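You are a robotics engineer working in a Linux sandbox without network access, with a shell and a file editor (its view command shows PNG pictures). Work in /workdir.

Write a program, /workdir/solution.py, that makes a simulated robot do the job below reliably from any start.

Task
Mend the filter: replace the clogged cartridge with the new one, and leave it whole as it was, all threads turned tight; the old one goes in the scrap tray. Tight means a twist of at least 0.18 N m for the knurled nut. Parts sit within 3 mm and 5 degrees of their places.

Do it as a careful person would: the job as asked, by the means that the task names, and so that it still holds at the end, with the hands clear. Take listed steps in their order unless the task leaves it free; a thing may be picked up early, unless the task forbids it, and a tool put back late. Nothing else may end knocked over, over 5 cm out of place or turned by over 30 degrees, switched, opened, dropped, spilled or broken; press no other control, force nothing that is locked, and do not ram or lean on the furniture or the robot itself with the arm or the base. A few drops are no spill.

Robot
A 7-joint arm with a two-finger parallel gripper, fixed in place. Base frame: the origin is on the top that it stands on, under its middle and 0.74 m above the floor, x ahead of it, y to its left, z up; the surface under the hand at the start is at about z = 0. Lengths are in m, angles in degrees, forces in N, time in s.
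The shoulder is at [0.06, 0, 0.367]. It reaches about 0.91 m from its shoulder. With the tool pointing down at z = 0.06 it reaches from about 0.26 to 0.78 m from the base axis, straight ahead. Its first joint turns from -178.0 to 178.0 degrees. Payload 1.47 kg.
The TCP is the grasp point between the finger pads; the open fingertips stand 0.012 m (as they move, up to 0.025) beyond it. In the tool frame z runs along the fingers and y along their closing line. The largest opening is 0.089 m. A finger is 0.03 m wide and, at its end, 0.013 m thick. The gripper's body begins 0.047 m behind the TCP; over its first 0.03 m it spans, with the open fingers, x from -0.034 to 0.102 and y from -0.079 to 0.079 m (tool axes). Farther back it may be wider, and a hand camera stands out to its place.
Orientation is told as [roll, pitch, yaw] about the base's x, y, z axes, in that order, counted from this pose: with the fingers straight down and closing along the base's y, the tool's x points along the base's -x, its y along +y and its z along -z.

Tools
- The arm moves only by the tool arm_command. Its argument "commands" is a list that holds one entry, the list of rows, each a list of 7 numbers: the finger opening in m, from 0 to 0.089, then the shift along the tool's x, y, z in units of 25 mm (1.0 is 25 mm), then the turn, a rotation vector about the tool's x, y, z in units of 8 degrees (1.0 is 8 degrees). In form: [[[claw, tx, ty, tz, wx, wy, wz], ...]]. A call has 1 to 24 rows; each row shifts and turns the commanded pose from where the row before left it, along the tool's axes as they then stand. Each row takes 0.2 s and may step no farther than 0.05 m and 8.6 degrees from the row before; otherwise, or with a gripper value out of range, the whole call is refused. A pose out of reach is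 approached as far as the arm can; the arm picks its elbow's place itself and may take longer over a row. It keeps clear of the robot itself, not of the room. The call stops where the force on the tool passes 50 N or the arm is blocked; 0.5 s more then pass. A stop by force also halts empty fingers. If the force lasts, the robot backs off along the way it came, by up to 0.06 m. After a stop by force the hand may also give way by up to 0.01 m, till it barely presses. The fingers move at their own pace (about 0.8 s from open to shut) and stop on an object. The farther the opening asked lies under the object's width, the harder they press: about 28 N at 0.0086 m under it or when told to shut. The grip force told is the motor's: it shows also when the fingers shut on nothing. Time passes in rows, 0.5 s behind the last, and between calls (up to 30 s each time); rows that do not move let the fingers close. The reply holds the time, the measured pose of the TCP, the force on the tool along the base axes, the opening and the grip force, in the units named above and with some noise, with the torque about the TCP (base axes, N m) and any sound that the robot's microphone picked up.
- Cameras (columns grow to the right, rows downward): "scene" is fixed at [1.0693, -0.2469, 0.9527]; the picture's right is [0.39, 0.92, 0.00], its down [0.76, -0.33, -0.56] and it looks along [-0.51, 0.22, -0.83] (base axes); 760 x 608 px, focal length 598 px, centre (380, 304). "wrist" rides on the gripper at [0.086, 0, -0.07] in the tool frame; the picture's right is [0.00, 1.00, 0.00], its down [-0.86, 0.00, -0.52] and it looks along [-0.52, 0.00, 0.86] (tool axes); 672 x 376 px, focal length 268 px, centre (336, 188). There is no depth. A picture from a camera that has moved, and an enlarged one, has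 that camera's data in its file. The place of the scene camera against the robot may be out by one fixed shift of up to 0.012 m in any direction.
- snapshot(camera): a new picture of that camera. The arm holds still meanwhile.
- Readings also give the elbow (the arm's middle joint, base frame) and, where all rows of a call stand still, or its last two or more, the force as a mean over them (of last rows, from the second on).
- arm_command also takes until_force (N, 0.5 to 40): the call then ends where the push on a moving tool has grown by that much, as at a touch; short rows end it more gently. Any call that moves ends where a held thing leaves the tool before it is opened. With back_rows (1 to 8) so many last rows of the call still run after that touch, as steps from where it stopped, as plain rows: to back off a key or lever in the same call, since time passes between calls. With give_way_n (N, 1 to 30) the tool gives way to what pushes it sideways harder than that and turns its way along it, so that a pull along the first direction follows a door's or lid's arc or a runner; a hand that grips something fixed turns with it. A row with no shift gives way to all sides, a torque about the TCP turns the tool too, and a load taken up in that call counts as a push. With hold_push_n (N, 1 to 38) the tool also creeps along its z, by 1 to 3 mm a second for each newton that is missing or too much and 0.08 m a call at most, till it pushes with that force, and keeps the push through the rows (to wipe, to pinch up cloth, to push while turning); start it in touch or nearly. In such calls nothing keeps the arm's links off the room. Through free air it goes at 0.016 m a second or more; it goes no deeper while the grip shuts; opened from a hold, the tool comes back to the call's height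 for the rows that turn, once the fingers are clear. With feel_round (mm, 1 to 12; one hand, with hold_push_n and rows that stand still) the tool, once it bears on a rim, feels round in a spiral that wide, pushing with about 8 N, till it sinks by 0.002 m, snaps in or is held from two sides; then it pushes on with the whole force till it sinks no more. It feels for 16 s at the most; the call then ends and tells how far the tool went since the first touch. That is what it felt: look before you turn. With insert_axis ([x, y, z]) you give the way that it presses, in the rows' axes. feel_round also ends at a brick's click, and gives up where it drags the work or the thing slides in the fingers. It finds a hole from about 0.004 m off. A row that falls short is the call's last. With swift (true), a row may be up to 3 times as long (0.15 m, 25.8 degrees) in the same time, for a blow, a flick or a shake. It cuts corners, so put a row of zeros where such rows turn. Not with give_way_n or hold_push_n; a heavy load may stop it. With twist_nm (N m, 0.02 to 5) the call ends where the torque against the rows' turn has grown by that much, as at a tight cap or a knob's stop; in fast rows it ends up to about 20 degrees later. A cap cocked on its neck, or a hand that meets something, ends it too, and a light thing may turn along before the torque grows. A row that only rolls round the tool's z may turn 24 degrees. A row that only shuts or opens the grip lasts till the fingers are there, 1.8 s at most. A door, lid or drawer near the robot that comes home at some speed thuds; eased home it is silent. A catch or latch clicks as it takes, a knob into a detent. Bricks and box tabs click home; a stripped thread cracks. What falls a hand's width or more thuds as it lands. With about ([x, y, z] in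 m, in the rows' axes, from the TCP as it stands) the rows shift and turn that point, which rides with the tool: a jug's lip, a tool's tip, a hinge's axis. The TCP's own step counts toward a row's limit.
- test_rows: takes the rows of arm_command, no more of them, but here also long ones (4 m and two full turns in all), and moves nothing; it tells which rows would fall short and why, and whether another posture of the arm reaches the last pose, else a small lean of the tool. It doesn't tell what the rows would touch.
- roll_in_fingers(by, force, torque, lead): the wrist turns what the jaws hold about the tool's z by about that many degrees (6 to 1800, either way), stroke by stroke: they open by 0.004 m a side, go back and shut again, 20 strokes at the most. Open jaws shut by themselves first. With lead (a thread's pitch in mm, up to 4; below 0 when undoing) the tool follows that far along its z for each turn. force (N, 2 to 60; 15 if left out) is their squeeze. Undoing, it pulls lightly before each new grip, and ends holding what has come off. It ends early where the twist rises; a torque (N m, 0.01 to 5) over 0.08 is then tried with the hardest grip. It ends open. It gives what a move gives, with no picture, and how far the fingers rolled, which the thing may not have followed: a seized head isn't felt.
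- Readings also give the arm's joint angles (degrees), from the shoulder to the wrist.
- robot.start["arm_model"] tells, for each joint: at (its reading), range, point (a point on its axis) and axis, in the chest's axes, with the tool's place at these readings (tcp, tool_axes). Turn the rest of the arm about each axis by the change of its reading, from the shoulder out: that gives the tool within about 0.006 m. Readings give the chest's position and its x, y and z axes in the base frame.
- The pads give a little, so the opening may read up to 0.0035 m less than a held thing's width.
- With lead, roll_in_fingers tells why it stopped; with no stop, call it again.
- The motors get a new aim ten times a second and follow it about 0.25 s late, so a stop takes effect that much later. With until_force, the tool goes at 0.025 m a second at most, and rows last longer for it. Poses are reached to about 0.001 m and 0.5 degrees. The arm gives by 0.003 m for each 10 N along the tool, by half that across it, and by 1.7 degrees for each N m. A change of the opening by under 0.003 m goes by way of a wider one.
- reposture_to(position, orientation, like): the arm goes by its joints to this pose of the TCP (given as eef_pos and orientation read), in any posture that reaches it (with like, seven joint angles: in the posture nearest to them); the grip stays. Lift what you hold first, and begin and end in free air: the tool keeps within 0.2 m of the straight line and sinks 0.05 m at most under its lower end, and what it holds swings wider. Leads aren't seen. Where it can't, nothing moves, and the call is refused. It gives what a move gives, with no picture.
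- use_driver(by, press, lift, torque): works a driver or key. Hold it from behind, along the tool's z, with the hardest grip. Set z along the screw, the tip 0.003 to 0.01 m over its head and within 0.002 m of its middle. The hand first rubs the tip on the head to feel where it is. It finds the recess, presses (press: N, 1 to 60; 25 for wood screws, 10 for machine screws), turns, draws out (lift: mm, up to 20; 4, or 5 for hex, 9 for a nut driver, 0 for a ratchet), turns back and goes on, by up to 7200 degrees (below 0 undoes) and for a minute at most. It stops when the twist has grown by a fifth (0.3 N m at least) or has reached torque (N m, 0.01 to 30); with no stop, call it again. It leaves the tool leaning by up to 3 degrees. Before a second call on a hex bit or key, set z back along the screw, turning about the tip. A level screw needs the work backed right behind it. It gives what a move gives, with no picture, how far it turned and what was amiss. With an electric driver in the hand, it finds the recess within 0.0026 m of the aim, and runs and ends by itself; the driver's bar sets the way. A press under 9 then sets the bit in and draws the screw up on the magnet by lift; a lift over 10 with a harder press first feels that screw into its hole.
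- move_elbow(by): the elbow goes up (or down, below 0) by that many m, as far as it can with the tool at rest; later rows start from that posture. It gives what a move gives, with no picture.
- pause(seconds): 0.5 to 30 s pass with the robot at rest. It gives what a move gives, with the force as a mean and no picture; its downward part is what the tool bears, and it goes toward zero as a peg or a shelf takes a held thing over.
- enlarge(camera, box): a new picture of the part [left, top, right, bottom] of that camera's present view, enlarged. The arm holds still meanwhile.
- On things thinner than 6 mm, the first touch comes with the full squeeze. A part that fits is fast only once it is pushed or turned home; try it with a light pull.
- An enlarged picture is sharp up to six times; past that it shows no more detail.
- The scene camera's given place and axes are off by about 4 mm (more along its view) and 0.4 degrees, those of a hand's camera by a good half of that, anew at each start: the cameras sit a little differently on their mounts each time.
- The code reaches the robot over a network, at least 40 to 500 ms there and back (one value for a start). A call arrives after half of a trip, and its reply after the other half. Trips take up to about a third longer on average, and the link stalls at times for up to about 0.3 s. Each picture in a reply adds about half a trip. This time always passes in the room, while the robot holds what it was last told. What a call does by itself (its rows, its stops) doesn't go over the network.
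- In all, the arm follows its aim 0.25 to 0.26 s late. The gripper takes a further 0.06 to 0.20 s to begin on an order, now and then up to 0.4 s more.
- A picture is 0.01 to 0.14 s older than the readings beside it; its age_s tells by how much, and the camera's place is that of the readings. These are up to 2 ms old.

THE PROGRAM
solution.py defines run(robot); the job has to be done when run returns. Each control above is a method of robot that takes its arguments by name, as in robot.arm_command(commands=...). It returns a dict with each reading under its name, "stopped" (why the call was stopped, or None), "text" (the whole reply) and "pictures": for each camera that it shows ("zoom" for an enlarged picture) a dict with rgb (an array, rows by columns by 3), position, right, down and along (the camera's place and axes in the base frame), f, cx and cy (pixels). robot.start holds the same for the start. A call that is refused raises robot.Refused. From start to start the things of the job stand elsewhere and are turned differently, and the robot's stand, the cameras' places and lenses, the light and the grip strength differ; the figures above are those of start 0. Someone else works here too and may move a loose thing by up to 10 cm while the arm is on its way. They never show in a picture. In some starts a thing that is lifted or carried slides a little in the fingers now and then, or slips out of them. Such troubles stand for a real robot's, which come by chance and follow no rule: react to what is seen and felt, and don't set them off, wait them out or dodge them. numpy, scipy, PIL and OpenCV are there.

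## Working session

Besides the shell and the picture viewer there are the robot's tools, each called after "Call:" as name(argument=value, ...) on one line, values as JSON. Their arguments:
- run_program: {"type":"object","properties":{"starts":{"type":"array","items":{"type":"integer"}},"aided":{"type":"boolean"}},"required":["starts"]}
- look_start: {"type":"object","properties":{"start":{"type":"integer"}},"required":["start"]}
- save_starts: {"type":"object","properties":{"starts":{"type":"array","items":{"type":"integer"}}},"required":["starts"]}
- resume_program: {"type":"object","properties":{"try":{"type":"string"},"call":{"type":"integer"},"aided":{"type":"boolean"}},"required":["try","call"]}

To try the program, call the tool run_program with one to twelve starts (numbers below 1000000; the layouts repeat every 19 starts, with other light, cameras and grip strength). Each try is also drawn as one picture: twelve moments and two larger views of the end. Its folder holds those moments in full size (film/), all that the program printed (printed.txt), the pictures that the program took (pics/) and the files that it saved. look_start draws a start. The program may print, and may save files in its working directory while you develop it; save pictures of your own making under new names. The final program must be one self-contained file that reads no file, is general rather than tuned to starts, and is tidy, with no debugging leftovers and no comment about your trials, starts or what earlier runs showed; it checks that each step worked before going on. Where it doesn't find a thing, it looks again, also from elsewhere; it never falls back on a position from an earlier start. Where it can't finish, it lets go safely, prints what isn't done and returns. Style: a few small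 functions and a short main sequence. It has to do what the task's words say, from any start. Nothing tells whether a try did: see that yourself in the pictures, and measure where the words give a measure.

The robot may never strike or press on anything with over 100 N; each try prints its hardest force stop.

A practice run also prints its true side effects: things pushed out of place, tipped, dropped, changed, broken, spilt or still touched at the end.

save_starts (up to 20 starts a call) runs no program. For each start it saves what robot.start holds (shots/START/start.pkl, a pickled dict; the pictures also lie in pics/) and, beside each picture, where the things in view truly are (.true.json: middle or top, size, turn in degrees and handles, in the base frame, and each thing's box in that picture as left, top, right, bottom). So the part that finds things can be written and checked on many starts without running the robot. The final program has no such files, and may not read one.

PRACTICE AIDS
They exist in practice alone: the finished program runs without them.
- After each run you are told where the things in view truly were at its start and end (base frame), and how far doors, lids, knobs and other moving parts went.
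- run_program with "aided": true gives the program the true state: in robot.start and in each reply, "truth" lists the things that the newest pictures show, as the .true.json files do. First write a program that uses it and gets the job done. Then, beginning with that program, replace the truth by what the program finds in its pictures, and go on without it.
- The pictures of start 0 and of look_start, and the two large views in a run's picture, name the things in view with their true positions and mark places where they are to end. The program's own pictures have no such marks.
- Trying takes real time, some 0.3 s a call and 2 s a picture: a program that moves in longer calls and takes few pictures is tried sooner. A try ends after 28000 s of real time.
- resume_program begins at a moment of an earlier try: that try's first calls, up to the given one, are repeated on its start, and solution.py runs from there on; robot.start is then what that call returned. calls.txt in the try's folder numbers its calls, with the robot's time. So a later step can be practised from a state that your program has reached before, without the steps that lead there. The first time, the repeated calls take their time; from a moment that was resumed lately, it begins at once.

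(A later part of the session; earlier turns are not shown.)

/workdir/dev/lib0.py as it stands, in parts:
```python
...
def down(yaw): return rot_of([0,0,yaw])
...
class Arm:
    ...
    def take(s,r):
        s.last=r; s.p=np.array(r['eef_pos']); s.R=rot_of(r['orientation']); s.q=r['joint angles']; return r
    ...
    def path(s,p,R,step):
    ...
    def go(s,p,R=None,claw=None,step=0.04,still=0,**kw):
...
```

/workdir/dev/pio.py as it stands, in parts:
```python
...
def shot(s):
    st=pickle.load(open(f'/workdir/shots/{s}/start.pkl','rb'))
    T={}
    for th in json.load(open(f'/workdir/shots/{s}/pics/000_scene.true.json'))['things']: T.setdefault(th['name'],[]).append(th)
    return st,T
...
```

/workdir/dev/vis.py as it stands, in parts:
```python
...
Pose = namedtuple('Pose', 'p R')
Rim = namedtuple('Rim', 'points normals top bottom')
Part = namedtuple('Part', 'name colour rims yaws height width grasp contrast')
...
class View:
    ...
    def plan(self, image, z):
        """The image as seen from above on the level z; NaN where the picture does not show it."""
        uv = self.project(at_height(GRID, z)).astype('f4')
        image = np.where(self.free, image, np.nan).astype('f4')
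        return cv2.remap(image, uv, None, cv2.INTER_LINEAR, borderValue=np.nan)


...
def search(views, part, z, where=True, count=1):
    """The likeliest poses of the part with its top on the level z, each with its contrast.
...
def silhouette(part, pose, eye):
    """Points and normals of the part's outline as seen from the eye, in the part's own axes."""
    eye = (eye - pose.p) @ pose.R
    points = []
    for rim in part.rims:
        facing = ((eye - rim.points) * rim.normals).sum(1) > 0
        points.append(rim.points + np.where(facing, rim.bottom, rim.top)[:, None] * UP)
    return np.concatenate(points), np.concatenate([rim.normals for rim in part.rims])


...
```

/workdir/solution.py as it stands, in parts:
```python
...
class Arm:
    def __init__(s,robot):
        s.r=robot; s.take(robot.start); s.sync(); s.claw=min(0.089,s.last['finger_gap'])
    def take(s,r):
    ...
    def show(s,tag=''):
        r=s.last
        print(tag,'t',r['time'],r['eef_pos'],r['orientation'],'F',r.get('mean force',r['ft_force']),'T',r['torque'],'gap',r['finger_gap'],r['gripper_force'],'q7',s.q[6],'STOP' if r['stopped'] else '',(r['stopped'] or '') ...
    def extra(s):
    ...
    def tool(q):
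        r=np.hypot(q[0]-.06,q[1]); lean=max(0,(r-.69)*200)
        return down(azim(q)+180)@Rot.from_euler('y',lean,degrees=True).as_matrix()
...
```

View /tmp/o.png

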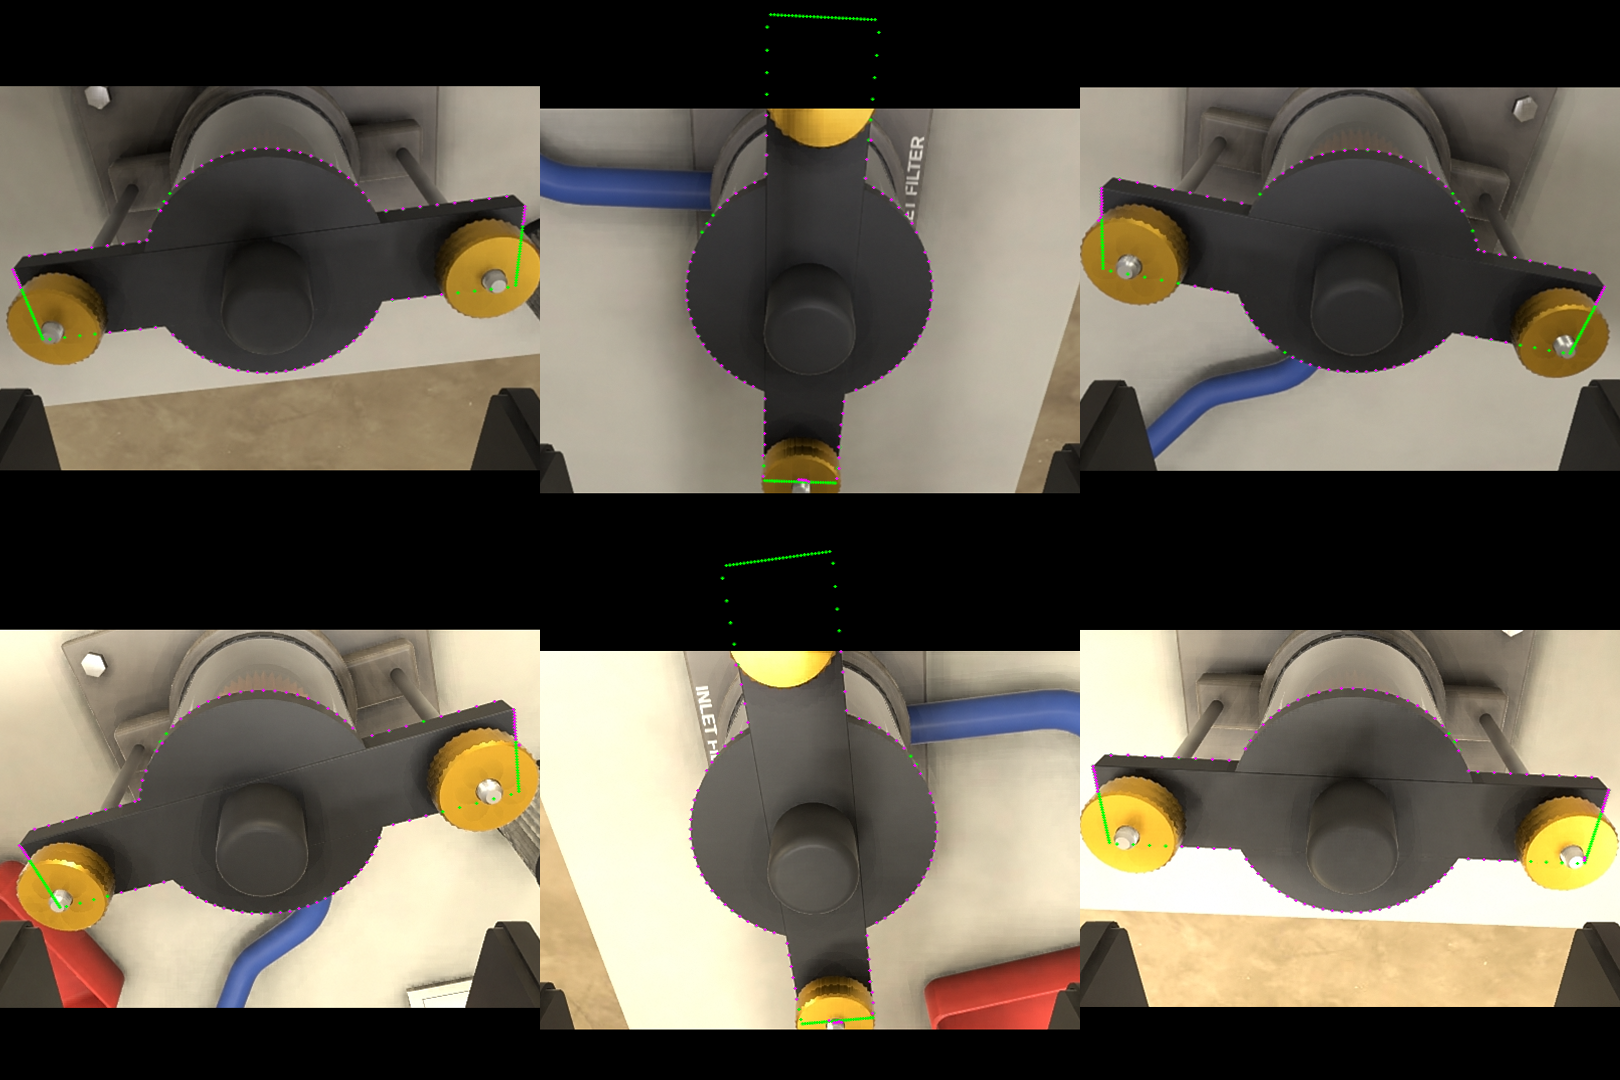

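```bash
cd /workdir; python3 - <<'EOF'
import sys; sys.path.insert(0,'dev'); import pio, numpy as np
for s in range(19):
    st,T=pio.shot(s); print(s,st['chest position'],np.round(np.array(st['chest axes'])[0],2),st['eef_pos'],st['orientation'],st['joint angles'])
print(st['arm_model'])
EOF
cat dev/lib0.py > solution.py; cat >> solution.py <<'EOF'
def run(robot):
    a=Arm(robot)
    a.go([*a.p[:2],0.42]); a.go([.5,0,.36],down(180)); print(a.q)
    a.take(robot.move_elbow(by=0.2)); print(a.q,a.last['elbow'],a.last['time'],a.last['stopped'])
    first=True
    for turn in (0,90):
      for lean in (-15,0,10,20,30):
        o=[]
        for z in (.03,.08,.15,.2,.25,.3,.36):
            res=[]
            for r0,dr in ((.40,-.012),(.6,.012)):
                if (lean<0 and dr>0) or (lean>0 and dr<0): continue
                R=Rot.from_euler('y',-lean,degrees=True).as_matrix()@down(180+turn); p=np.array([.06+r0,0,z])
                rows=[[.08,*(a.cR.T@(p-a.cp)/.025).tolist(),*(Rot.from_matrix(a.cR.T@R).as_rotvec(degrees=True)/8).tolist()]]+[[.08,*(R.T@[dr,0,0]/.025).tolist(),0,0,0]]*23
                r=robot.test_rows(commands=[rows])
                if first: print({k:v for k,v in r.items() if k not in('text',)}); first=False
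                import re
                m=re.search(r'\d+',str(r.get('would fall short')))
                res.append('%.3f'%(r0+dr*(int(m.group())-2)) if m else 'all')
            o.append('z%.2f:%s'%(z,'-'.join(res)))
        print(turn,lean,' '.join(o))
EOF
```

```text
0 [0.0001, 0.0001, 0.3669] [ 1. -0.  0.] [0.2712, 0.2757, 0.3295] [0.0, 0.0, 0.0] [44.5, -24.1, 7.2, 139.8, 3.2, 64.2, -130.3]
1 [-0.0001, -0.0, 0.367] [1. 0. 0.] [0.3727, 0.2881, 0.4023] [0.0, 0.0, 0.0] [38.0, -10.5, 4.2, 115.7, 0.8, 74.8, -138.1]
2 [0.0001, -0.0001, 0.3671] [1. 0. 0.] [0.2846, 0.3347, 0.3984] [0.0, 0.0, 0.0] [48.9, -14.8, 6.4, 120.5, 1.7, 74.2, -125.4]
3 [0.0, 0.0001, 0.367] [ 1. -0.  0.] [0.506, 0.0119, 0.3949] [-0.1, 0.0, 0.0] [90.4, -33.6, -71.0, 110.9, -31.9, 82.6, -152.4]
4 [0.0001, 0.0001, 0.3671] [ 1. -0.  0.] [0.4662, 0.2042, 0.4079] [-0.1, -0.1, -0.1] [25.4, -4.9, 1.3, 109.1, 0.0, 75.8, -153.3]
5 [-0.0001, -0.0001, 0.3669] [1. 0. 0.] [0.4137, 0.0288, 0.3793] [0.0, 0.0, 0.0] [79.0, -49.8, -53.1, 128.7, -37.7, 87.4, -139.6]
6 [0.0001, 0.0, 0.3671] [1. 0. 0.] [0.3444, 0.0973, 0.4126] [0.0, 0.0, 0.0] [71.4, -46.7, -35.3, 132.8, -24.9, 88.3, -133.7]
7 [-0.0001, -0.0001, 0.3669] [1. 0. 0.] [-0.0286, -0.3909, 0.3895] [0.0, 0.0, 0.0] [-109.2, -15.1, 5.7, 122.2, 1.5, 72.8, 75.8]
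8 [0.0001, -0.0001, 0.3669] [1. 0. 0.] [0.3727, 0.2742, 0.4292] [0.0, 0.0, 0.0] [37.3, -12.3, 3.5, 113.1, 0.8, 79.2, -139.5]
9 [-0.0, -0.0, 0.3671] [1. 0. 0.] [0.3663, 0.1382, 0.4141] [0.0, 0.0, 0.0] [63.8, -33.4, -29.9, 128.4, -16.1, 81.7, -139.5]
10 [0.0001, -0.0, 0.3671] [1. 0. 0.] [0.0221, 0.4381, 0.3342] [0.0, 0.0, 0.0] [87.0, -5.9, 7.7, 122.2, 0.9, 63.6, -85.8]
11 [-0.0001, -0.0001, 0.3669] [1. 0. 0.] [0.1922, 0.4217, 0.3389] [0.0, 0.0, 0.0] [66.4, -5.7, 5.9, 121.2, 0.7, 64.4, -108.0]
12 [0.0001, 0.0002, 0.3671] [1. 0. 0.] [0.4001, 0.1767, 0.416] [0.0, -0.1, 0.1] [74.3, -24.9, -38.1, 120.7, -15.4, 79.7, -138.3]
13 [0.0, 0.0001, 0.3672] [1. 0. 0.] [0.4576, -0.0716, 0.3451] [0.0, 0.0, 0.1] [-98.7, -53.2, 65.7, 123.9, 46.9, 86.5, 130.4]
14 [0.0002, -0.0001, 0.3669] [1. 0. 0.] [0.2668, -0.2361, 0.3714] [0.0, 0.0, 0.0] [-55.8, -32.6, 5.6, 139.1, 3.2, 73.4, 128.1]
15 [-0.0, 0.0001, 0.367] [1. 0. 0.] [0.069, -0.3934, 0.388] [0.0, 0.0, 0.0] [-95.0, -16.5, 5.6, 123.7, 1.7, 72.7, 89.9]
16 [0.0, 0.0, 0.3672] [ 1. -0.  0.] [0.3044, -0.2867, 0.3844] [0.0, 0.0, 0.0] [-54.7, -19.7, 4.5, 127.2, 1.6, 72.5, 129.1]
17 [-0.0001, -0.0, 0.367] [ 1. -0.  0.] [0.3714, 0.112, 0.435] [0.0, 0.0, 0.0] [71.4, -38.5, -36.2, 125.0, -21.6, 87.8, -137.5]
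18 [0.0, 0.0, 0.3671] [ 1. -0.  0.] [0.4599, 0.0523, 0.3734] [0.0, 0.0, -0.1] [90.7, -44.7, -62.7, 121.3, -38.9, 84.6, -138.9]
{'at': [90.74, -44.68, -62.71, 121.31, -38.88, 84.6, -138.88], 'range': [[-175.0, 175.0], [-116.0, 118.0], [-175.0, 175.0], [-3.0, 181.0], [-175.0, 175.0], [-95.0, 178.0], [-175.0, 175.0]], 'point': [[0.06, 0.0, 0.0], [0.06, 0.0, 0.0], [0.0627, -0.206, 0.2084], [0.1091, -0.1883, 0.2253], [0.4025, 0.0026, 0.2531], [0.4025, 0.0026, 0.2531], [0.4598, 0.0525, 0.1561]], 'axis': [[0.0, 0.0, 1.0], [-0.9999, -0.0129, 0.0], [0.0091, -0.7031, 0.711], [-0.4666, 0.6259, 0.6249], [0.7509, 0.6537, -0.0941], [-0.6566, 0.7542, 0.0001], [0.0, 0.0, -1.0]], 'slides': [False, False, False, False, False, False, False], 'tcp': [0.4598, 0.0526, 0.0063], 'tool_axes': [[-1.0, 0.0013, 0.0001], [0.0013, 1.0, 0.0], [0.0, 0.0, -1.0]]}
```

Call:
run_program(starts=[0], aided=true)

```text
start 0: the program ran to its end; ended at 45 s after 87 calls; force stops 0; side effects: none; picture: runs/016_start0/film.png
truly, at the start (base frame, m): new cartridge middle [0.699, -0.058, 0.035], turned -28.0 degrees; filter hood middle [0.55, 0.02, 0.09], turned 0.0 degrees; knurled nut middle [0.486, 0.02, 0.133], turned 0.0 degrees; knurled nut middle [0.614, 0.02, 0.133], turned 0.0 degrees; clogged cartridge middle [0.55, 0.02, 0.065], turned 0.0 degrees; scrap tray top [0.847, -0.001, 0.004], turned 14.0 degrees; leaflet middle [0.237, 0.383, 0.133], turned 13.0 degrees
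truly, at the end (base frame, m): new cartridge middle [0.699, -0.058, 0.035], turned -28.0 degrees; filter hood middle [0.55, 0.02, 0.09], turned 0.0 degrees; knurled nut middle [0.486, 0.02, 0.133], turned 0.0 degrees; knurled nut middle [0.614, 0.02, 0.133], turned 0.0 degrees; clogged cartridge middle [0.55, 0.02, 0.065], turned 0.0 degrees; scrap tray top [0.847, -0.001, 0.004], turned 14.0 degrees
[0.0, -6.8, -0.2, 118.7, 0.3, 68.1, -0.3]
[0.0, -6.8, -0.2, 118.8, 0.2, 68.0, -0.4] [0.0774, -0.0011, 0.6617] 7.9 None
{'stopped': None, 'every row is in reach': '', 'truth': [{'name': 'new cartridge', 'centre': [0.699, -0.058, 0.035], 'size': [0.05, 0.05, 0.07], 'yaw': -28.0, 'tilt': 0, 'foot_top_z': [0.0, 0.07]}, {'name': 'filter hood', 'centre': [0.55, 0.02, 0.09], 'size': [0.156, 0.077, 0.119], 'yaw': 0.0, 'tilt': 0, 'foot_top_z': [0.03, 0.149]}, {'name': 'knurled nut', 'centre': [0.486, 0.02, 0.133], 'size': [0.028, 0.028, 0.016], 'yaw': 0.0, 'tilt': 0, 'foot_top_z': [0.125, 0.141]}, {'name': 'knurled nut', 'centre': [0.614, 0.02, 0.133], 'size': [0.028, 0.028, 0.016], 'yaw': 0.0, 'tilt': 0, 'foot_top_z': [0.125, 0.141]}, {'name': 'clogged cartridge', 'centre': [0.55, 0.02, 0.065], 'size': [0.05, 0.05, 0.07], 'yaw': 0.0, 'tilt': 0, 'foot_top_z': [0.03, 0.1]}, {'name': 'scrap tray', 'top': [0.847, -0.001, 0.004], 'size': [0.144, 0.114], 'yaw': 14.0}], 'pictures': {}}
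0 -15 z0.03:all z0.08:all z0.15:all z0.20:all z0.25:all z0.30:all z0.36:all
0 0 z0.03:0.148-0.720 z0.08:0.172-0.720 z0.15:0.208-0.720 z0.20:0.184-0.720 z0.25:all-0.708 z0.30:all-0.696 z0.36:all-0.672
0 10 z0.03:0.756 z0.08:0.768 z0.15:0.768 z0.20:0.756 z0.25:0.756 z0.30:0.744 z0.36:0.720
0 20 z0.03:0.792 z0.08:0.792 z0.15:0.804 z0.20:0.804 z0.25:0.792 z0.30:0.780 z0.36:0.768
0 30 z0.03:0.816 z0.08:0.828 z0.15:0.828 z0.20:0.840 z0.25:0.828 z0.30:0.828 z0.36:0.816
90 -15 z0.03:0.148 z0.08:0.148 z0.15:0.136 z0.20:0.136 z0.25:0.136 z0.30:0.136 z0.36:0.136
90 0 z0.03:0.160-0.720 z0.08:0.172-0.720 z0.15:0.184-0.720 z0.20:0.160-0.720 z0.25:0.148-0.708 z0.30:0.148-0.696 z0.36:0.136-0.672
90 10 z0.03:0.756 z0.08:0.756 z0.15:0.768 z0.20:0.756 z0.25:0.756 z0.30:0.744 z0.36:0.720
90 20 z0.03:0.792 z0.08:0.792 z0.15:0.804 z0.20:0.804 z0.25:0.792 z0.30:0.780 z0.36:0.768
90 30 z0.03:0.816 z0.08:0.828 z0.15:0.828 z0.20:0.828 z0.25:0.828 z0.30:0.828 z0.36:0.816
```

```bash
cd /workdir; cat > dev/src.py <<'EOF'
"""Swap the cartridge of the bench filter: nuts off, hood off, old one out, new one in, hood on, nuts tight.

Lengths are in m, angles in degrees. A part's pose is the middle of its top face and its axes: z is up,
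and the fingers close along y.
"""
from collections import namedtuple

import cv2
import numpy as np
from scipy.ndimage import map_coordinates
from scipy.optimize import least_squares
from scipy.spatial.transform import Rotation

Pose = namedtuple('Pose', 'p R')
Rim = namedtuple('Rim', 'points normals top bottom')
Part = namedtuple('Part', 'name colour contrast rims yaws height width grasp')
Bench = namedtuple('Bench', 'views bare tall')

UP = np.array([0.0, 0.0, 1.0])
DOWN = np.diag([-1.0, 1.0, -1.0])
SHOULDER = np.array([0.06, 0.0])
WIDE_OPEN = 0.089
CELL = 0.003
GRID = np.stack(np.meshgrid(*[np.arange(-0.96, 0.96, CELL)] * 2), -1)
HAND = np.array([(x, y, 0) for x in (-0.034, 0, 0.034) for y in (-0.079, -0.05, 0.05, 0.079)]
                + [(x, y, 0) for x in (-0.034, 0.05, 0.08, 0.102) for y in (-0.025, 0, 0.025)])
TURNS = np.arange(-100, 101, 10)
TRIES = 4
import dbg  #dbg


class Failure(Exception):
    """A step did not work."""


class Slipped(Failure):
    """The held part left the fingers."""


# ---------------------------------------------------------------- geometry

def about(axis, angle):
    return Rotation.from_euler(axis, angle, degrees=True).as_matrix()


def turned(vector):
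    return Rotation.from_rotvec(vector, degrees=True).as_matrix()


def turn_vector(R):
    return Rotation.from_matrix(R).as_rotvec(degrees=True)


def wrap(angle, period=360):
    return (angle + period / 2) % period - period / 2


def heading(v):
    return np.degrees(np.arctan2(v[..., 1], v[..., 0]))


def distance(a, b):
    return np.linalg.norm(a[..., :2] - b[..., :2], axis=-1)


def at_height(xy, z):
    return np.concatenate([xy[..., :2], np.full_like(xy[..., :1], z)], -1)


def raised(pose, by):
    return Pose(pose.p + by * UP, pose.R)


def compose(a, b):
    return Pose(a.p + a.R @ b.p, a.R @ b.R)


def inverse(pose):
    return Pose(-pose.p @ pose.R, pose.R.T)


def facing(xy, z, turn=0):
    """An upright pose; at turn 0 the wrist is in the middle of its range, with the camera outward."""
    return Pose(at_height(xy, z), about('z', heading(xy[:2] - SHOULDER) + 180 + turn))


def turn_of(pose):
    return wrap(heading(pose.R[:, 0]) - heading(pose.p[:2] - SHOULDER) - 180)


def lean_at(xy):
    """How far the fingers have to point outward for the arm to reach this place."""
    radius = distance(xy, SHOULDER)
    return 260 * (radius - np.clip(radius, 0.22, 0.695))


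# ---------------------------------------------------------------- the parts

def circle(radius, top, bottom):
    a = np.radians(np.arange(2.5, 360, 5))
    normals = np.c_[np.cos(a), np.sin(a), 0 * a]
    return Rim(radius * normals, normals, top, bottom)


def oblong(half_x, half_y, top, bottom):
    sides = [(np.array(normal), out, t) for normal, out, half in
             (((1, 0, 0), half_x, half_y), ((-1, 0, 0), half_x, half_y),
              ((0, 1, 0), half_y, half_x), ((0, -1, 0), half_y, half_x))
             for t in np.linspace(0.001 - half, half - 0.001, int(half / 0.0012))]
    return Rim(np.array([n * out + np.cross(UP, n) * t for n, out, t in sides]),
               np.array([n for n, _, _ in sides], float), top, bottom)


def merged(a, b):
    """Two overlapping rims without the stretches that lie inside the other."""
    def outside(rim, other):
        keep = ((rim.points[:, None] - other.points) * other.normals).sum(2).max(1) > 0.002
        return rim._replace(points=rim.points[keep], normals=rim.normals[keep])
    return [outside(a, b), outside(b, a)]


NUT = Part('nut', 'brass', 0.06, [circle(0.0136, -0.0005, -0.01)], [0], 0.016, 0.028, 0.012)
CARTRIDGE = Part('cartridge', 'dark', 0.3, [circle(0.0249, 0, -0.008), circle(0.0249, np.nan, -0.07)],
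                 [0], 0.07, 0.05, 0.005)
HOOD = Part('hood', 'dark', 0.3, merged(circle(0.0384, 0, -0.0087), oblong(0.0139, 0.078, 0, -0.008)),
            range(0, 180, 6), 0.095, 0.026, 0.029)
TRAY_SIZE = (0.12, 0.15)
TRAY_FLOOR = 0.004
STUD_OFFSET = 0.064
STUD_TIP = 0.145
SPIGOT_TIP = 0.042
CARTRIDGE_SEAT = 0.1
HOOD_SEAT = 0.125
NUT_SEAT = HOOD_SEAT + NUT.height
THREAD_LENGTH = 0.006
PITCH = 0.001
TIGHT = 0.3


def studs_of(housing):
    """Where the tops of the two nuts belong."""
    return [at_height(housing.p + side * STUD_OFFSET * housing.R[:, 1], NUT_SEAT) for side in (1, -1)]


def grasp_of(part, pose, lean=0):
    """The tool's pose that holds the part."""
    R = pose.R @ about('y', lean) @ DOWN
    return Pose(pose.p + (part.grasp - 0.015) * pose.R[:, 2] - 0.015 * R[:, 2], R)


# ---------------------------------------------------------------- pictures

class View:
    """One picture: its camera, its colour channels, and the pixels that the hand leaves free."""

    def __init__(self, picture, white=None, mount=np.zeros(6)):
        rgb = picture['rgb'].astype('f4')
        self.rgb = picture['rgb']  #dbg
        if white is None:
            middle = rgb[:len(rgb) * 2 // 3, rgb.shape[1] // 3:-rgb.shape[1] // 3]
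            white = np.median(middle[middle.sum(2) >= np.percentile(middle.sum(2), 65)], 0)
        r, g, b = (rgb / white / 3).transpose(2, 0, 1)
        total = r + g + b + 0.05
        self.white = white
        self.colour = dict(dark=-np.log(total), brass=np.clip((g - b) / total, 0, 0.2),
                           red=(r - 2 * g + b) / total, blue=(b - r) / total)
        self.free = np.ones(total.shape, 'u1')
        self.f = picture['f']
        self.centre = np.array([picture['cx'], picture['cy']]) - 0.5
        axes = np.array([picture['right'], picture['down'], picture['along']]).T
        self.told = Pose(np.array(picture['position']), turned(turn_vector(axes)))
        self.remount(mount)

    def remount(self, mount):
        self.p, self.R = compose(self.told, Pose(mount[:3], turned(mount[3:])))
        return self

    def project(self, points):
        d = (points - self.p) @ self.R
        return self.centre + self.f * d[..., :2] / np.maximum(d[..., 2:], 1e-4)

    def scale(self, point):
        return self.f / np.linalg.norm(point - self.p)

    def hide(self, points):
        cv2.fillConvexPoly(self.free, cv2.convexHull(np.clip(self.project(points), -3e4, 3e4).astype('i4')), 0)

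    def plan(self, image, z):
        """The image as seen from above on the level z; NaN where the picture does not show it."""
        uv = self.project(at_height(GRID, z)).astype('f4')
        image = np.where(self.free, image, np.nan).astype('f4')
        return cv2.remap(image, uv, None, cv2.INTER_LINEAR, borderValue=np.nan)

    def surfaces(self):
        """Which pixels show plain bench top, and which show something low: floor, tray, hose or nut."""
        dark, brass, red, blue = (cv2.GaussianBlur(image, (0, 0), 1) for image in self.colour.values())
        tinted = (brass > 0.025) | (red > 0.06) | (blue > 0.12)
        return ~tinted & (dark < 0.9) & (np.hypot(*np.gradient(dark)) < 0.035), tinted


def cell_of(xy):
    i = np.clip(np.rint((xy[..., :2] - GRID[0, 0]) / CELL).astype(int), 0, len(GRID) - 1)
    return i[..., 1], i[..., 0]


def mean_plan(views, colour, z):
    plans = np.array([view.plan(view.colour[colour], z) for view in views])
    seen = np.isfinite(plans).sum(0)
    return np.nansum(plans, 0) / np.where(seen, seen, np.nan)


def search(views, part, z, where=True, count=6):
    """Likely poses of the part with its top on the level z, best first: most of its outline has to stand out."""
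    plan = mean_plan(views, part.colour, z)
    marked = (plan > np.nanmedian(plan) + part.contrast).astype('u1')
    spots = GRID[where & (cv2.dilate(marked, np.ones((9, 9))) > 0)]
    points, normals = (np.concatenate([rim[i][::4] for rim in part.rims]) for i in (0, 1))
    scores = np.zeros((len(part.yaws), len(spots)))
    for score, yaw in zip(scores, part.yaws):
        inner, outer = (plan[cell_of(spots[:, None] + (points + normals * d) @ about('z', yaw).T[:, :2])]
                        for d in (-0.005, 0.005))
        score[:] = np.sort(np.nan_to_num(inner - outer), 1)[:, len(points) // 8:len(points) // 2].mean(1)
    found = []
    while len(found) < count and scores.max(initial=0) > part.contrast:
        k, i = np.unravel_index(scores.argmax(), scores.shape)
        found.append(Pose(at_height(spots[i], z), about('z', part.yaws[k])))
        dbg.log('  search', part.name, spots[i], part.yaws[k], scores[k, i])  #dbg
        scores[:, distance(spots, spots[i]) < 0.022] = 0
    return found


def silhouette(part, pose, eye):
    """Points and normals of the part's outline as seen from the eye, in the part's own axes."""
    eye = (eye - pose.p) @ pose.R
    points = np.concatenate([
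        rim.points + np.where(((eye - rim.points) * rim.normals).sum(1) > 0, rim.bottom, rim.top)[:, None] * UP
        for rim in part.rims])
    shown = np.isfinite(points[:, 2])
    return points[shown], np.concatenate([rim.normals for rim in part.rims])[shown]


def edges(view, image, points, normals, reach):
    """The steepest fall of the image across each point of an outline: its pixel, direction and validity."""
    uv = view.project(points)
    along = view.project(points + 1e-4 * np.cross(UP, normals)) - uv
    across = along[:, ::-1] * [-1, 1] / np.linalg.norm(along, axis=1)[:, None]
    steps = np.linspace(-reach, reach, 41)
    u, v = (uv[:, None] + across[:, None] * steps[:, None]).transpose(2, 0, 1)
    image = np.where(view.free, cv2.GaussianBlur(image, (0, 0), max(0.7, reach / 12)), np.nan)
    fall = np.nan_to_num(-np.gradient(map_coordinates(image, [v, u], order=1, cval=np.nan), axis=1))
    k = fall[:, 1:-1].argmax(1) + 1
    a, b, c = (fall[np.arange(len(k)), k + d] for d in (-1, 0, 1))
    shift = steps[k] + (steps[1] - steps[0]) * 0.5 * (a - c) / np.minimum(a - 2 * b + c, -1e-9)
    return uv + across * shift[:, None], across, (b > a) & (b > c) & (b > 0.2 * np.percentile(b, 75))


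def fit(view, part, guess, spread, reach=0.007):
    """Move the part's outline onto the picture's edges; gives the pose and the share of the outline that fits.

    spread is how far the pose may stray from the guess: three shifts and three turns in the part's axes.
    """
    def placed(x):
        return compose(guess, Pose(x[:3], turned(x[3:])))

    def miss(x):
        p, R = placed(x)
        return ((view.project(p + points @ R.T) - goal) * across).sum(1) / scale

    x, spread, scale = np.zeros(6), np.maximum(spread, 1e-6), view.scale(guess.p)
    for width in (reach, reach / 2, 0.002, 0.0012):
        p, R = pose = placed(x)
        points, normals = silhouette(part, pose, view.p)
        goal, across, valid = edges(view, view.colour[part.colour], p + points @ R.T, normals @ R.T,
                                    max(2, width * scale))
        x = least_squares(lambda x: np.r_[np.arcsinh(miss(x)[valid] * 3 / width), x / spread], x, x_scale=spread).x
    return placed(x), np.mean(valid & (abs(miss(x)) < max(0.0006, 0.6 / scale)))


def best_fit(view, part, guesses, spread):
    pose, share = max((fit(view, part, guess, spread) for guess in guesses), key=lambda found: found[1])
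    dbg.fit(view, part, guesses[0], pose, share, silhouette, edges)  #dbg
    return pose, share


# ---------------------------------------------------------------- the arm

def polar(tool):
    """The tool's pose as azimuth, radius, height, tilt and turn of the wrist."""
    azimuth = heading(tool.p[:2] - SHOULDER)
    R = about('z', -azimuth - 180) @ tool.R @ DOWN
    tilt = np.degrees(np.cross(UP, R[:, 2]) / np.sinc(np.arccos(min(1, R[2, 2])) / np.pi))
    return np.array([azimuth, distance(tool.p, SHOULDER), tool.p[2], *tilt, heading((turned(-tilt) @ R)[:, 0])])


def from_polar(c):
    round_base = about('z', c[0])
    return Pose(at_height(SHOULDER, c[2]) + round_base[:, 0] * c[1],
                round_base @ about('z', 180) @ turned(c[3:6]) @ about('z', c[6]) @ DOWN)


class Arm:
    """The robot's moves, grip and hand camera."""

    def __init__(self, robot):
        self.robot = robot
        self.read(robot.start)
        self.claw, self.held = WIDE_OPEN, None
        self.white, self.mount = None, np.zeros(6)
        self.camera = View(robot.start['pictures']['wrist'])
        self.eye = compose(inverse(self.pose), self.camera.told)

    def read(self, reply):
        self.pose = Pose(np.array(reply['eef_pos']), about('xyz', reply['orientation']) @ DOWN)
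        self.gap, self.wrist = reply['finger_gap'], reply['joint angles'][6]
        return reply['stopped']

    def send(self, steps, **options):
        """Run rows; tells whether they were stopped."""
        stopped = self.read(self.robot.arm_command(commands=[[[self.claw, *step] for step in steps]], **options))
        if self.held and self.gap < self.held.width / 2:
            part, self.held = self.held, None
            dbg.event('SLIPPED', part.name, self.pose.p)  #dbg
            raise Slipped(f'the {part.name} slipped out of the fingers')
        return bool(stopped)

    def steps_to(self, goal, stride):
        """Rows that lead round the base to the goal and keep the wrist within its range."""
        a, b = polar(self.pose), polar(goal)
        a[6] = wrap(a[6] + self.wrist) - self.wrist
        if abs(wrap(b[6] - a[6])) < 20:
            b[6] = a[6] + wrap(b[6] - a[6])
        d = b - a
        length = np.linalg.norm([np.radians(d[0]) * max(a[1], b[1]), d[1], d[2]])
        angle = abs(d[0]) + abs(d[6]) + np.linalg.norm(d[3:6])
        poses = [from_polar(c) for c in np.linspace(a, b, 2 + int(max(length / stride, angle / 8.4)))]
        steps = [compose(inverse(before), after) for before, after in zip(poses, poses[1:])]
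        return [[*(p / 0.025).tolist(), *(turn_vector(R) / 8).tolist()] for p, R in steps] + [[0] * 6] * 2

    def move(self, goal, stride=0.035, **options):
        """Go to the goal; tells whether something stopped the tool on the way."""
        for _ in range(3):
            steps = self.steps_to(goal, stride)
            if any(self.send(steps[i:i + 24], **options) for i in range(0, len(steps), 24)):
                return True
            if np.linalg.norm(self.pose.p - goal.p) < 0.005:
                return False
            dbg.log('short', goal.p, self.pose.p)  #dbg
        raise Failure('the arm does not get to its goal')

    def glide(self, goal, stride=0.035, **options):
        if self.move(goal, stride, **options):
            dbg.event('MET', goal.p, self.pose.p, options)  #dbg
            raise Failure('the hand met something on its way')

    def settle(self, goal):
        for _ in range(4):
            p, R = compose(inverse(self.pose), goal)
            if np.linalg.norm(p) < 0.0005 and np.linalg.norm(turn_vector(R)) < 0.4:
                break
            self.glide(compose(self.pose, Pose(0.8 * p, turned(0.8 * turn_vector(R)))), until_force=8)

    def safe_height(self):
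        return 0.17 + (self.held.height + self.held.grasp if self.held else 0.03)

    def rise(self):
        if self.pose.p[2] < self.safe_height() - 0.003:
            self.glide(Pose(at_height(self.pose.p, self.safe_height()), self.pose.R), 0.015)

    def travel(self, goal):
        """Go over everything on the bench to above the goal."""
        self.rise()
        self.glide(Pose(at_height(goal.p, max(goal.p[2], self.safe_height())), goal.R))

    def lower(self, goal):
        self.glide(goal, 0.005, until_force=6)

    def touch_down(self, goal, force=4):
        """Sink slowly till something bears the tool; tells how far above the goal that is."""
        self.move(Pose(goal.p - 0.005 * UP, goal.R), 0.0015, until_force=force)
        return self.pose.p[2] - goal.p[2]

    def open(self, width):
        self.claw, self.held = min(width, WIDE_OPEN), None
        self.send([[0] * 6])

    def grip(self, part):
        self.claw = 0.0
        self.send([[0] * 6])
        if abs(self.gap - part.width) > 0.004:
            dbg.event('BADGRIP', part.name, self.gap)  #dbg
            self.open(part.width + 0.025)
            raise Failure(f'the fingers did not get the {part.name}')
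        self.held = part

    def roll(self, by, **options):
        """Roll what is between the fingers along its thread; tells why that stopped, if it did."""
        stopped = self.read(self.robot.roll_in_fingers(
            by=float(by), force=60, lead=float(np.sign(by) * PITCH * 1000), **options))
        self.held = NUT if abs(self.gap - NUT.width) < 0.004 else None
        self.claw = 0.0 if self.held else NUT.width + 0.013
        return stopped or ''

    def look(self, point=None, size=None):
        """A picture of the hand camera, enlarged round the point if one is given, with the fingers masked."""
        if point is None:
            picture = self.robot.snapshot(camera='wrist')['pictures']['wrist']
        else:
            self.camera.p, self.camera.R = compose(self.pose, self.eye)
            middle, half = self.camera.project(point), size * self.camera.scale(point)
            box = np.clip([middle - half, middle + half], 0, self.camera.free.shape[::-1])
            picture = self.robot.enlarge(camera='wrist', box=box.ravel().tolist())['pictures']['zoom']
        view = View(picture, self.white, self.mount)
        inner, tip = self.gap / 2, np.interp(self.gap, [0.04, WIDE_OPEN], [0.027, 0.015])
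        for side in (-1, 1):
            finger = [(x, side * y, z) for x in (-0.018, 0.018)
                      for y, z in ((inner, tip), (inner + 0.017, tip), (inner, -0.02), (0.083, -0.045))]
            view.hide(self.pose.p + finger @ self.pose.R.T)
        return view

    def look_past(self):
        """A whole picture of the hand camera, with the held part masked too."""
        view = self.look()
        if self.held:
            outline = np.concatenate([rim.points + 0.008 * rim.normals for rim in self.held.rims])
            top = self.pose.p - self.held.grasp * UP + outline @ (self.pose.R @ DOWN).T
            view.hide(np.r_[top + 0.005 * UP, top - (self.held.height + 0.012) * UP])
        return view


# ---------------------------------------------------------------- the bench

def clear_of(mask):
    return cv2.distanceTransform((~mask).astype('u1'), cv2.DIST_L2, 5) * CELL


def patches_of(mask, shrink, grow):
    return clear_of(clear_of(~mask) > shrink) <= grow


def survey(arm, centre):
    """Look round from above the centre: the pictures, the bare bench top, and what may be tall."""
    views, bare, low = [], False, False
    for turn in (85, 0, -85) if arm.wrist < 0 else (-85, 0, 85):
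        p, R = facing(centre, 0.36, turn)
        arm.travel(Pose(p, R @ DOWN))
        views.append(arm.look_past())
        if arm.white is None:
            arm.white = views[0].white
    for view in views:
        plain, tinted = (view.plan(mask, 0) > 0.9 for mask in view.surfaces())
        patches = cv2.connectedComponents(plain.astype('u1'), connectivity=4)[1]
        bare = bare | patches_of(plain & np.isin(patches, patches[distance(GRID, centre) < 0.11]), 0.02, 0.02)
        low = low | patches_of(tinted, 0.004, 0.016)
    return Bench(views, bare, ~(bare | low))


def lookouts(centre):
    """The centre, then places round it from which to look again."""
    radial = facing(centre, 0).R[:2, :2]
    for shift in ((0, 0), (0.18, 0), (-0.18, 0), (0, 0.1), (0, -0.1)):
        arm_out = centre[:2] + radial @ shift - SHOULDER
        yield SHOULDER + arm_out * np.clip(np.linalg.norm(arm_out), 0.28, 0.65) / np.linalg.norm(arm_out)


def hand_room(tall, housing, spots, turn):
    """How far the hand keeps from tall things when it comes down on each of the spots."""
    for point in (housing.p, *studs_of(housing)):
        tall = tall | (distance(GRID, point) < 0.02)
    room = clear_of(tall)
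    yaws = heading(spots - SHOULDER) + 180 + np.asarray(turn)[:, None]
    hands = np.einsum('nij,hj->nhi', about('z', yaws.reshape(-1, 1)) @ DOWN, HAND)[..., :2]
    return room[cell_of(spots[:, None] + hands.reshape(*yaws.shape, -1, 2))].min(-1)


def free_spot(bench, housing, part):
    """A pose on the bare bench near the filter where the part can be put and the hand has room."""
    need = 0.052 if part is HOOD else 0.036
    bare, radius = clear_of(~bench.bare), distance(GRID, SHOULDER)
    spots = GRID[::3, ::3][((bare > need) & (radius > 0.26) & (radius < 0.68))[::3, ::3]]
    if not len(spots):
        raise Failure(f'there is no bare place for the {part.name}')
    room = hand_room(bench.tall, housing, spots, TURNS)
    score = (np.minimum(room, 0.04) + 0.4 * np.minimum(bare[cell_of(spots)], need + 0.03)
             - 0.05 * distance(spots, housing.p) - 3e-5 * abs(TURNS)[:, None])
    k, i = np.unravel_index(score.argmax(), score.shape)
    dbg.log('spot', part.name, spots[i], 'turn', TURNS[k], 'room', room[k, i], 'bare', bare[cell_of(spots[i])])  #dbg
    dbg.bench(bench, spots[i], spots[i] + (HAND @ (facing(spots[i], 0, TURNS[k]).R @ DOWN).T)[:, :2], cell_of)  #dbg
    if room[k, i] < 0.012:
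        raise Failure(f'there is no room to put the {part.name} down')
    return facing(spots[i], part.height, TURNS[k])


def roomiest_turn(bench, housing, part, xy):
    """The turn of the wrist that leaves the hand and its fingers most room round a part on the bench."""
    itself = distance(GRID, xy) < part.width / 2 + 0.02
    room = hand_room(bench.tall & ~itself, housing, xy[None, :2], TURNS)[:, 0]
    tips = np.array([[xy + side * (part.width / 2 + 0.018) * facing(xy, 0, turn).R[:, 1] for side in (-1, 1)]
                     for turn in TURNS])
    fingers = clear_of(~(bench.bare | itself))[cell_of(tips)].min(1)
    return TURNS[np.argmax(np.minimum(room, 0.04) + np.minimum(fingers, 0.02) - 3e-5 * abs(TURNS))]


def find_tray(views):
    """The middle of the red tray and the directions of its sides, or None."""
    red = (mean_plan(views, 'red', 0.02) > 0.1).astype('u1')
    for outline in cv2.findContours(cv2.morphologyEx(red, cv2.MORPH_OPEN, np.ones((3, 3))),
                                    cv2.RETR_EXTERNAL, cv2.CHAIN_APPROX_NONE)[0]:
        middle, size, yaw = cv2.minAreaRect(outline)
        dbg.log('  tray?', GRID[0, 0] + CELL * np.array(middle), np.sort(size) * CELL)  #dbg
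        if abs(np.sort(size) * CELL - TRAY_SIZE).max() < 0.03:
            return Pose(at_height(GRID[0, 0] + CELL * np.array(middle), TRAY_FLOOR), about('z', yaw))


def share_of(view, mask, point, radius):
    """How much of what the view shows of a disc round the point lies in the mask."""
    shown = view.plan(mask, point[2])[distance(GRID, point) < radius]
    return np.nansum(shown) / max(1, np.isfinite(shown).sum())


# ---------------------------------------------------------------- finding the filter

def nut_pair(views):
    """The pose of the hood between two nuts that stand as far apart as the studs, or None."""
    nuts = [pose.p for pose in search(views, NUT, NUT_SEAT - 0.002, distance(GRID, SHOULDER) < 0.78)]
    for i, a in enumerate(nuts):
        for b in nuts[:i]:
            if abs(distance(a, b) - 2 * STUD_OFFSET) < 0.012:
                return Pose(at_height((a + b) / 2, HOOD_SEAT), about('z', heading(a - b) + 90))


def calibrate(arm, rough):
    """Measure the nuts from several sides: gives the hood's pose and corrects the hand camera's mount."""
    def housing(x):
        return compose(rough, Pose(at_height(x, 0), about('z', x[2])))

    def miss(x):
        studs = studs_of(housing(x))
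        return np.concatenate([(view.remount(x[3:]).project(studs[k]) - uv) / view.scale(studs[k])
                               for view, k, uv in sights])

    sights = []
    for turn in (100, 45, -45, -100) if arm.wrist < 0 else (-100, -45, 45, 100):
        p, R = facing(rough.p, arm.safe_height(), turn)
        arm.travel(Pose(p, R @ DOWN))
        for k, stud in enumerate(studs_of(rough)):
            view = arm.look(stud, 0.024)
            nut, share = best_fit(view, NUT, [Pose(stud, np.eye(3))], [0.006, 0.006, 0, 0, 0, 0])
            if share > 0.55:
                sights.append((view, k, view.project(nut.p)))
    if len(sights) < 6:
        return None
    spread = np.array([0.01, 0.01, 5, 0.003, 0.003, 0.003, 0.25, 0.25, 0.25])
    x = least_squares(lambda x: np.r_[np.arcsinh(miss(x) / 0.0003), x / spread], np.zeros(9), x_scale=spread).x
    dbg.log('calib', housing(x).p, heading(housing(x).R[:, 1]), 'mount', x[3:6] * 1000, x[6:], 'rms', miss(x).std() * 1000, len(sights))  #dbg
    if np.median(abs(miss(x))) > 0.0005:
        return None
    arm.mount = x[3:]
    return housing(x)


def find_filter(arm):
    """The pose of the hood on the filter, turned the way that suits the wrist best."""
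    scene = View(arm.robot.start['pictures']['scene'])
    rough = nut_pair([scene])
    in_view = scene.p - scene.R[:, 2] * scene.p[2] / scene.R[2, 2]
    for centre in [*([rough.p] if rough else []), *lookouts(in_view)]:
        arm.white = None
        rough = nut_pair(survey(arm, centre).views)
        housing = rough and calibrate(arm, rough)
        if housing:
            turn = turn_of(housing)
            return facing(housing.p, HOOD_SEAT, wrap(turn, 180))
    raise Failure('the filter with its two nuts is not to be seen')


# ---------------------------------------------------------------- handling parts

def pick(arm, part, pose, lean=0):
    """Come down on the part, grip it and lift it clear."""
    grasp = grasp_of(part, pose, lean)
    arm.lower(raised(grasp, part.grasp * -1 + 0.055 if part is HOOD else 0.03))
    arm.settle(Pose(at_height(grasp.p, arm.pose.p[2]), grasp.R))
    arm.lower(grasp)
    arm.settle(grasp)
    arm.grip(part)
    arm.glide(raised(arm.pose, 0.035), 0.004, until_force=15)
    arm.rise()
    dbg.truth('picked', part.name, arm)  #dbg


def fetch(arm, housing, part, last=None):
    """Find the part on the bench, wherever it is now, and pick it up."""
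    off_filter = (distance(GRID, housing.p) > 0.06) & (distance(GRID, SHOULDER) < 0.83)
    for centre in [housing.p, *lookouts(housing.p)]:
        arm.open(WIDE_OPEN)
        bench = survey(arm, centre)
        where = off_filter & (clear_of(bench.bare) < 0.04)
        if part is CARTRIDGE:
            tray = find_tray(bench.views)
            where &= distance(GRID, tray.p) > 0.07 if tray else True
        found = search(bench.views, part, part.height, where, 3)
        if last:
            found.sort(key=lambda pose: distance(pose.p, last.p))
        for pose in found:
            try:
                return approach(arm, housing, part, pose, bench, last)
            except Slipped:
                break
            except Failure as trouble:
                dbg.event('FETCH', part.name, trouble)  #dbg
                arm.open(part.width + 0.025)
    raise Failure(f'the {part.name} is not to be found or gripped')


def approach(arm, housing, part, pose, bench, last):
    """Look at the part from close by, and pick it up if it is there."""
    lean = lean_at(pose.p)
    if part is HOOD:
        turn = turn_of(last) + wrap(turn_of(pose) - turn_of(last), 180)
        turn = turn if abs(turn) < 130 else wrap(turn, 180)
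    else:
        turn = 0 if lean else roomiest_turn(bench, housing, part, pose.p)
    pose = facing(pose.p, pose.p[2], turn)
    hover = raised(grasp_of(part, pose, lean), 0.06)
    arm.travel(hover)
    arm.lower(hover)
    view = arm.look(pose.p, 0.065 if part is not NUT else 0.028)
    pose, share = best_fit(view, part, [pose], [0.006, 0.006, 0, 0, 0, 5 * (part is HOOD)])
    if share < 0.6:
        raise Failure(f'the {part.name} is not where it was seen')
    arm.open(part.width + 0.025)
    pick(arm, part, pose, lean)


def set_down(arm, housing, bench, choose, surface):
    """Carry the held part to the place that choose finds, see that it is still free, and leave it there."""
    part = arm.held
    for centre in lookouts(housing.p):
        pose = choose(bench)
        if pose:
            grasp = grasp_of(part, pose, lean_at(pose.p))
            arm.travel(grasp)
            view = arm.look_past()
            free = share_of(view, surface(view), pose.p - part.height * UP, 0.034)
            dbg.log('landing', part.name, free)  #dbg
            if (free > 0.85 and not arm.move(raised(grasp, 0.022), 0.005, until_force=4)
                    and arm.touch_down(grasp) < 0.02):
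                dbg.log('set down', part.name, arm.pose.p[2] - grasp.p[2])  #dbg
                arm.open(part.width + 0.025)
                arm.rise()
                dbg.truth('put', part.name, arm)  #dbg
                return pose
            dbg.event('LANDING', part.name, free, arm.pose.p[2] - grasp.p[2])  #dbg
        bench = survey(arm, centre)
    raise Failure(f'no place was found for the {part.name}')


def park(arm, housing, bench):
    part = arm.held
    return set_down(arm, housing, bench, lambda bench: free_spot(bench, housing, part),
                    lambda view: view.surfaces()[0])


def measure_hold(arm, hold):
    """The held part's pose in the tool's axes, as the hand camera sees it; hold is what it was last."""
    part, guess = arm.held, compose(arm.pose, hold)
    view = arm.look(guess.p - 0.2 * part.height * UP, {'nut': 0.028, 'cartridge': 0.05, 'hood': 0.065}[part.name])
    pose, share = best_fit(view, part, [raised(guess, -slide) for slide in (0, 0.005, 0.01)],
                           [0.003, 0.001, 0.004, 0.5, 2, 1 * (part is HOOD)])
    dbg.log('hold', part.name, compose(inverse(arm.pose), pose).p * 1000, turn_vector(compose(inverse(arm.pose), pose).R @ DOWN), share)  #dbg
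    dbg.truth('   in hand', part.name, arm)  #dbg
    return compose(inverse(arm.pose), pose) if share > 0.3 else hold


def insert(arm, seat, depth):
    """Lower the held part to its seat, over a stud or spigot that it meets at this depth above it."""
    part = arm.held
    hold = Pose(grasp_of(part, Pose(np.zeros(3), DOWN)).p * -1, DOWN)
    hold = Pose(hold.p, arm.pose.R.T @ about('z', heading(arm.pose.R[:, 1]) - 90))
    arm.travel(compose(seat, inverse(hold)))
    hold = measure_hold(arm, hold)
    for _ in range(TRIES):
        arm.lower(raised(compose(seat, inverse(hold)), depth + 0.008))
        hold = measure_hold(arm, hold)
        goal = compose(seat, inverse(hold))
        arm.settle(raised(goal, depth + 0.004))
        left = arm.touch_down(goal, 5)
        dbg.log('touch', part.name, left * 1000, (arm.pose.p - goal.p)[:2] * 1000)  #dbg
        if left > depth - 0.005:
            arm.send([[0] * 6] * 5, hold_push_n=5, feel_round=4, insert_axis=(-UP @ arm.pose.R).tolist())
            left = arm.pose.p[2] - goal.p[2]
            dbg.log('feel', part.name, left * 1000, (arm.pose.p - goal.p)[:2] * 1000)  #dbg
        if 0.003 < left < depth - 0.003:
            left = arm.touch_down(Pose(at_height(arm.pose.p, goal.p[2]), arm.pose.R), 10)
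            dbg.log('push', part.name, left * 1000, (arm.pose.p - goal.p)[:2] * 1000)  #dbg
        dbg.truth('   seated?', part.name, arm)  #dbg
        if left < 0.004:
            return arm.open(part.width + 0.016)
        dbg.event('INSERT', part.name, left)  #dbg
        arm.glide(Pose(at_height(arm.pose.p, goal.p[2] + depth + 0.008), arm.pose.R), 0.004)
    raise Failure(f'the {part.name} does not go to its seat')


def height_over(arm, part, seat, levels=(0,)):
    """How far the part stands above its seat, as seen from where the hand is; None if it is not there."""
    view = arm.look(seat.p, 0.028 if part is NUT else 0.065)
    play = {'nut': 0.0001, 'cartridge': 0.001, 'hood': 0.0003}[part.name]
    pose, share = best_fit(view, part, [raised(seat, level) for level in levels], [play, play, 0.005, 0, 0, 0])
    dbg.log('height', part.name, (pose.p - seat.p) * 1000, share)  #dbg
    return pose.p[2] - seat.p[2] if share > 0.45 else None


def over_nut(arm, stud, turn):
    """Put the open fingers round the nut on this stud; tells how far the nut stands above its seat."""
    seat = facing(stud, NUT_SEAT, turn)
    hover = raised(grasp_of(NUT, seat), 0.04)
    arm.open(NUT.width + 0.025)
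    if distance(arm.pose.p, stud) > 0.005:
        arm.travel(hover)
    arm.glide(Pose(at_height(arm.pose.p, hover.p[2]), arm.pose.R), 0.01)
    arm.glide(hover)
    height = height_over(arm, NUT, seat, (0, THREAD_LENGTH))
    if height is None:
        raise Failure('there is no nut on the stud')
    arm.open(NUT.width + 0.013)
    grasp = raised(grasp_of(NUT, seat), max(height, 0))
    arm.lower(grasp)
    arm.settle(grasp)
    return height


# ---------------------------------------------------------------- the steps

def take_off_nut(arm, housing, stud):
    arm.open(WIDE_OPEN)
    bench = survey(arm, housing.p)
    for _ in range(3 * TRIES):
        height = over_nut(arm, stud, -70)
        why = arm.roll(-360 * (max(THREAD_LENGTH - height, 0) / PITCH + 1) if height > 0.002 else -1800)
        dbg.log('undo', why, arm.gap, arm.pose.p[2]); dbg.truth('   after', 'nut', arm)  #dbg
        if arm.held and not arm.move(raised(arm.pose, 0.02), 0.004, until_force=10):
            return park(arm, housing, bench)
    raise Failure('the nut does not come off')


def take_off_hood(arm, housing):
    arm.open(WIDE_OPEN)
    bench = survey(arm, housing.p)
    arm.open(HOOD.width + 0.02)
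    arm.travel(grasp_of(HOOD, housing))
    pick(arm, HOOD, housing)
    return park(arm, housing, bench)


def cartridge_seat(housing):
    """Where the cartridge belongs, turned so that the fingers and the camera pass between the studs."""
    return facing(housing.p, CARTRIDGE_SEAT, wrap(turn_of(housing) + 45, 90))


def place_in_tray(bench):
    tray = find_tray(bench.views)
    if tray:
        pose = facing(tray.p, TRAY_FLOOR + CARTRIDGE.height)
        return facing(pose.p + pose.R[:, 0] * np.clip(lean_at(tray.p) / 260, -0.015, 0.015), pose.p[2])


def scrap_old_cartridge(arm, housing):
    arm.open(WIDE_OPEN)
    for centre in lookouts(housing.p):
        bench = survey(arm, centre)
        place = place_in_tray(bench)
        if place:
            break
    else:
        raise Failure('the scrap tray is not to be seen')
    seat, lean = cartridge_seat(housing), lean_at(place.p)
    arm.open(CARTRIDGE.width + 0.022)
    arm.travel(grasp_of(CARTRIDGE, seat, lean))
    pick(arm, CARTRIDGE, seat, lean)
    set_down(arm, housing, bench, place_in_tray, lambda view: view.colour['red'] > 0.08)


def put_in(arm, housing, part, seat, depth, last=None):
    fetch(arm, housing, part, last)
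    insert(arm, seat, depth)
    arm.glide(raised(arm.pose, 0.04), 0.008)
    height = height_over(arm, part, seat)
    dbg.truth('placed', part.name, arm)  #dbg
    if height is None or height > 0.003:
        raise Failure(f'the {part.name} does not sit in its place')


def tighten(arm, stud):
    """Screw the nut down till the twist is reached twice over with the nut on the hood."""
    tight = 0
    for _ in range(3 * TRIES):
        height = over_nut(arm, stud, 70)
        why = arm.roll(min(1800, 360 * max(height, 0) / PITCH + 180), torque=TIGHT)
        dbg.log('tighten', why, dbg.last.get('fingers rolled')); dbg.truth('   after', 'nut', arm)  #dbg
        tight += 'torque' in why and height < 0.001
        if tight:
            dbg.ladder(arm, stud, over_nut)  #dbg
            return arm.rise()
    raise Failure('the nut does not get tight')


def put_on_nut(arm, housing, stud, last):
    start = facing(stud, NUT_SEAT + THREAD_LENGTH)
    put_in(arm, housing, NUT, start, STUD_TIP + NUT.height - start.p[2], last)
    tighten(arm, stud)


def let_go(arm, housing):
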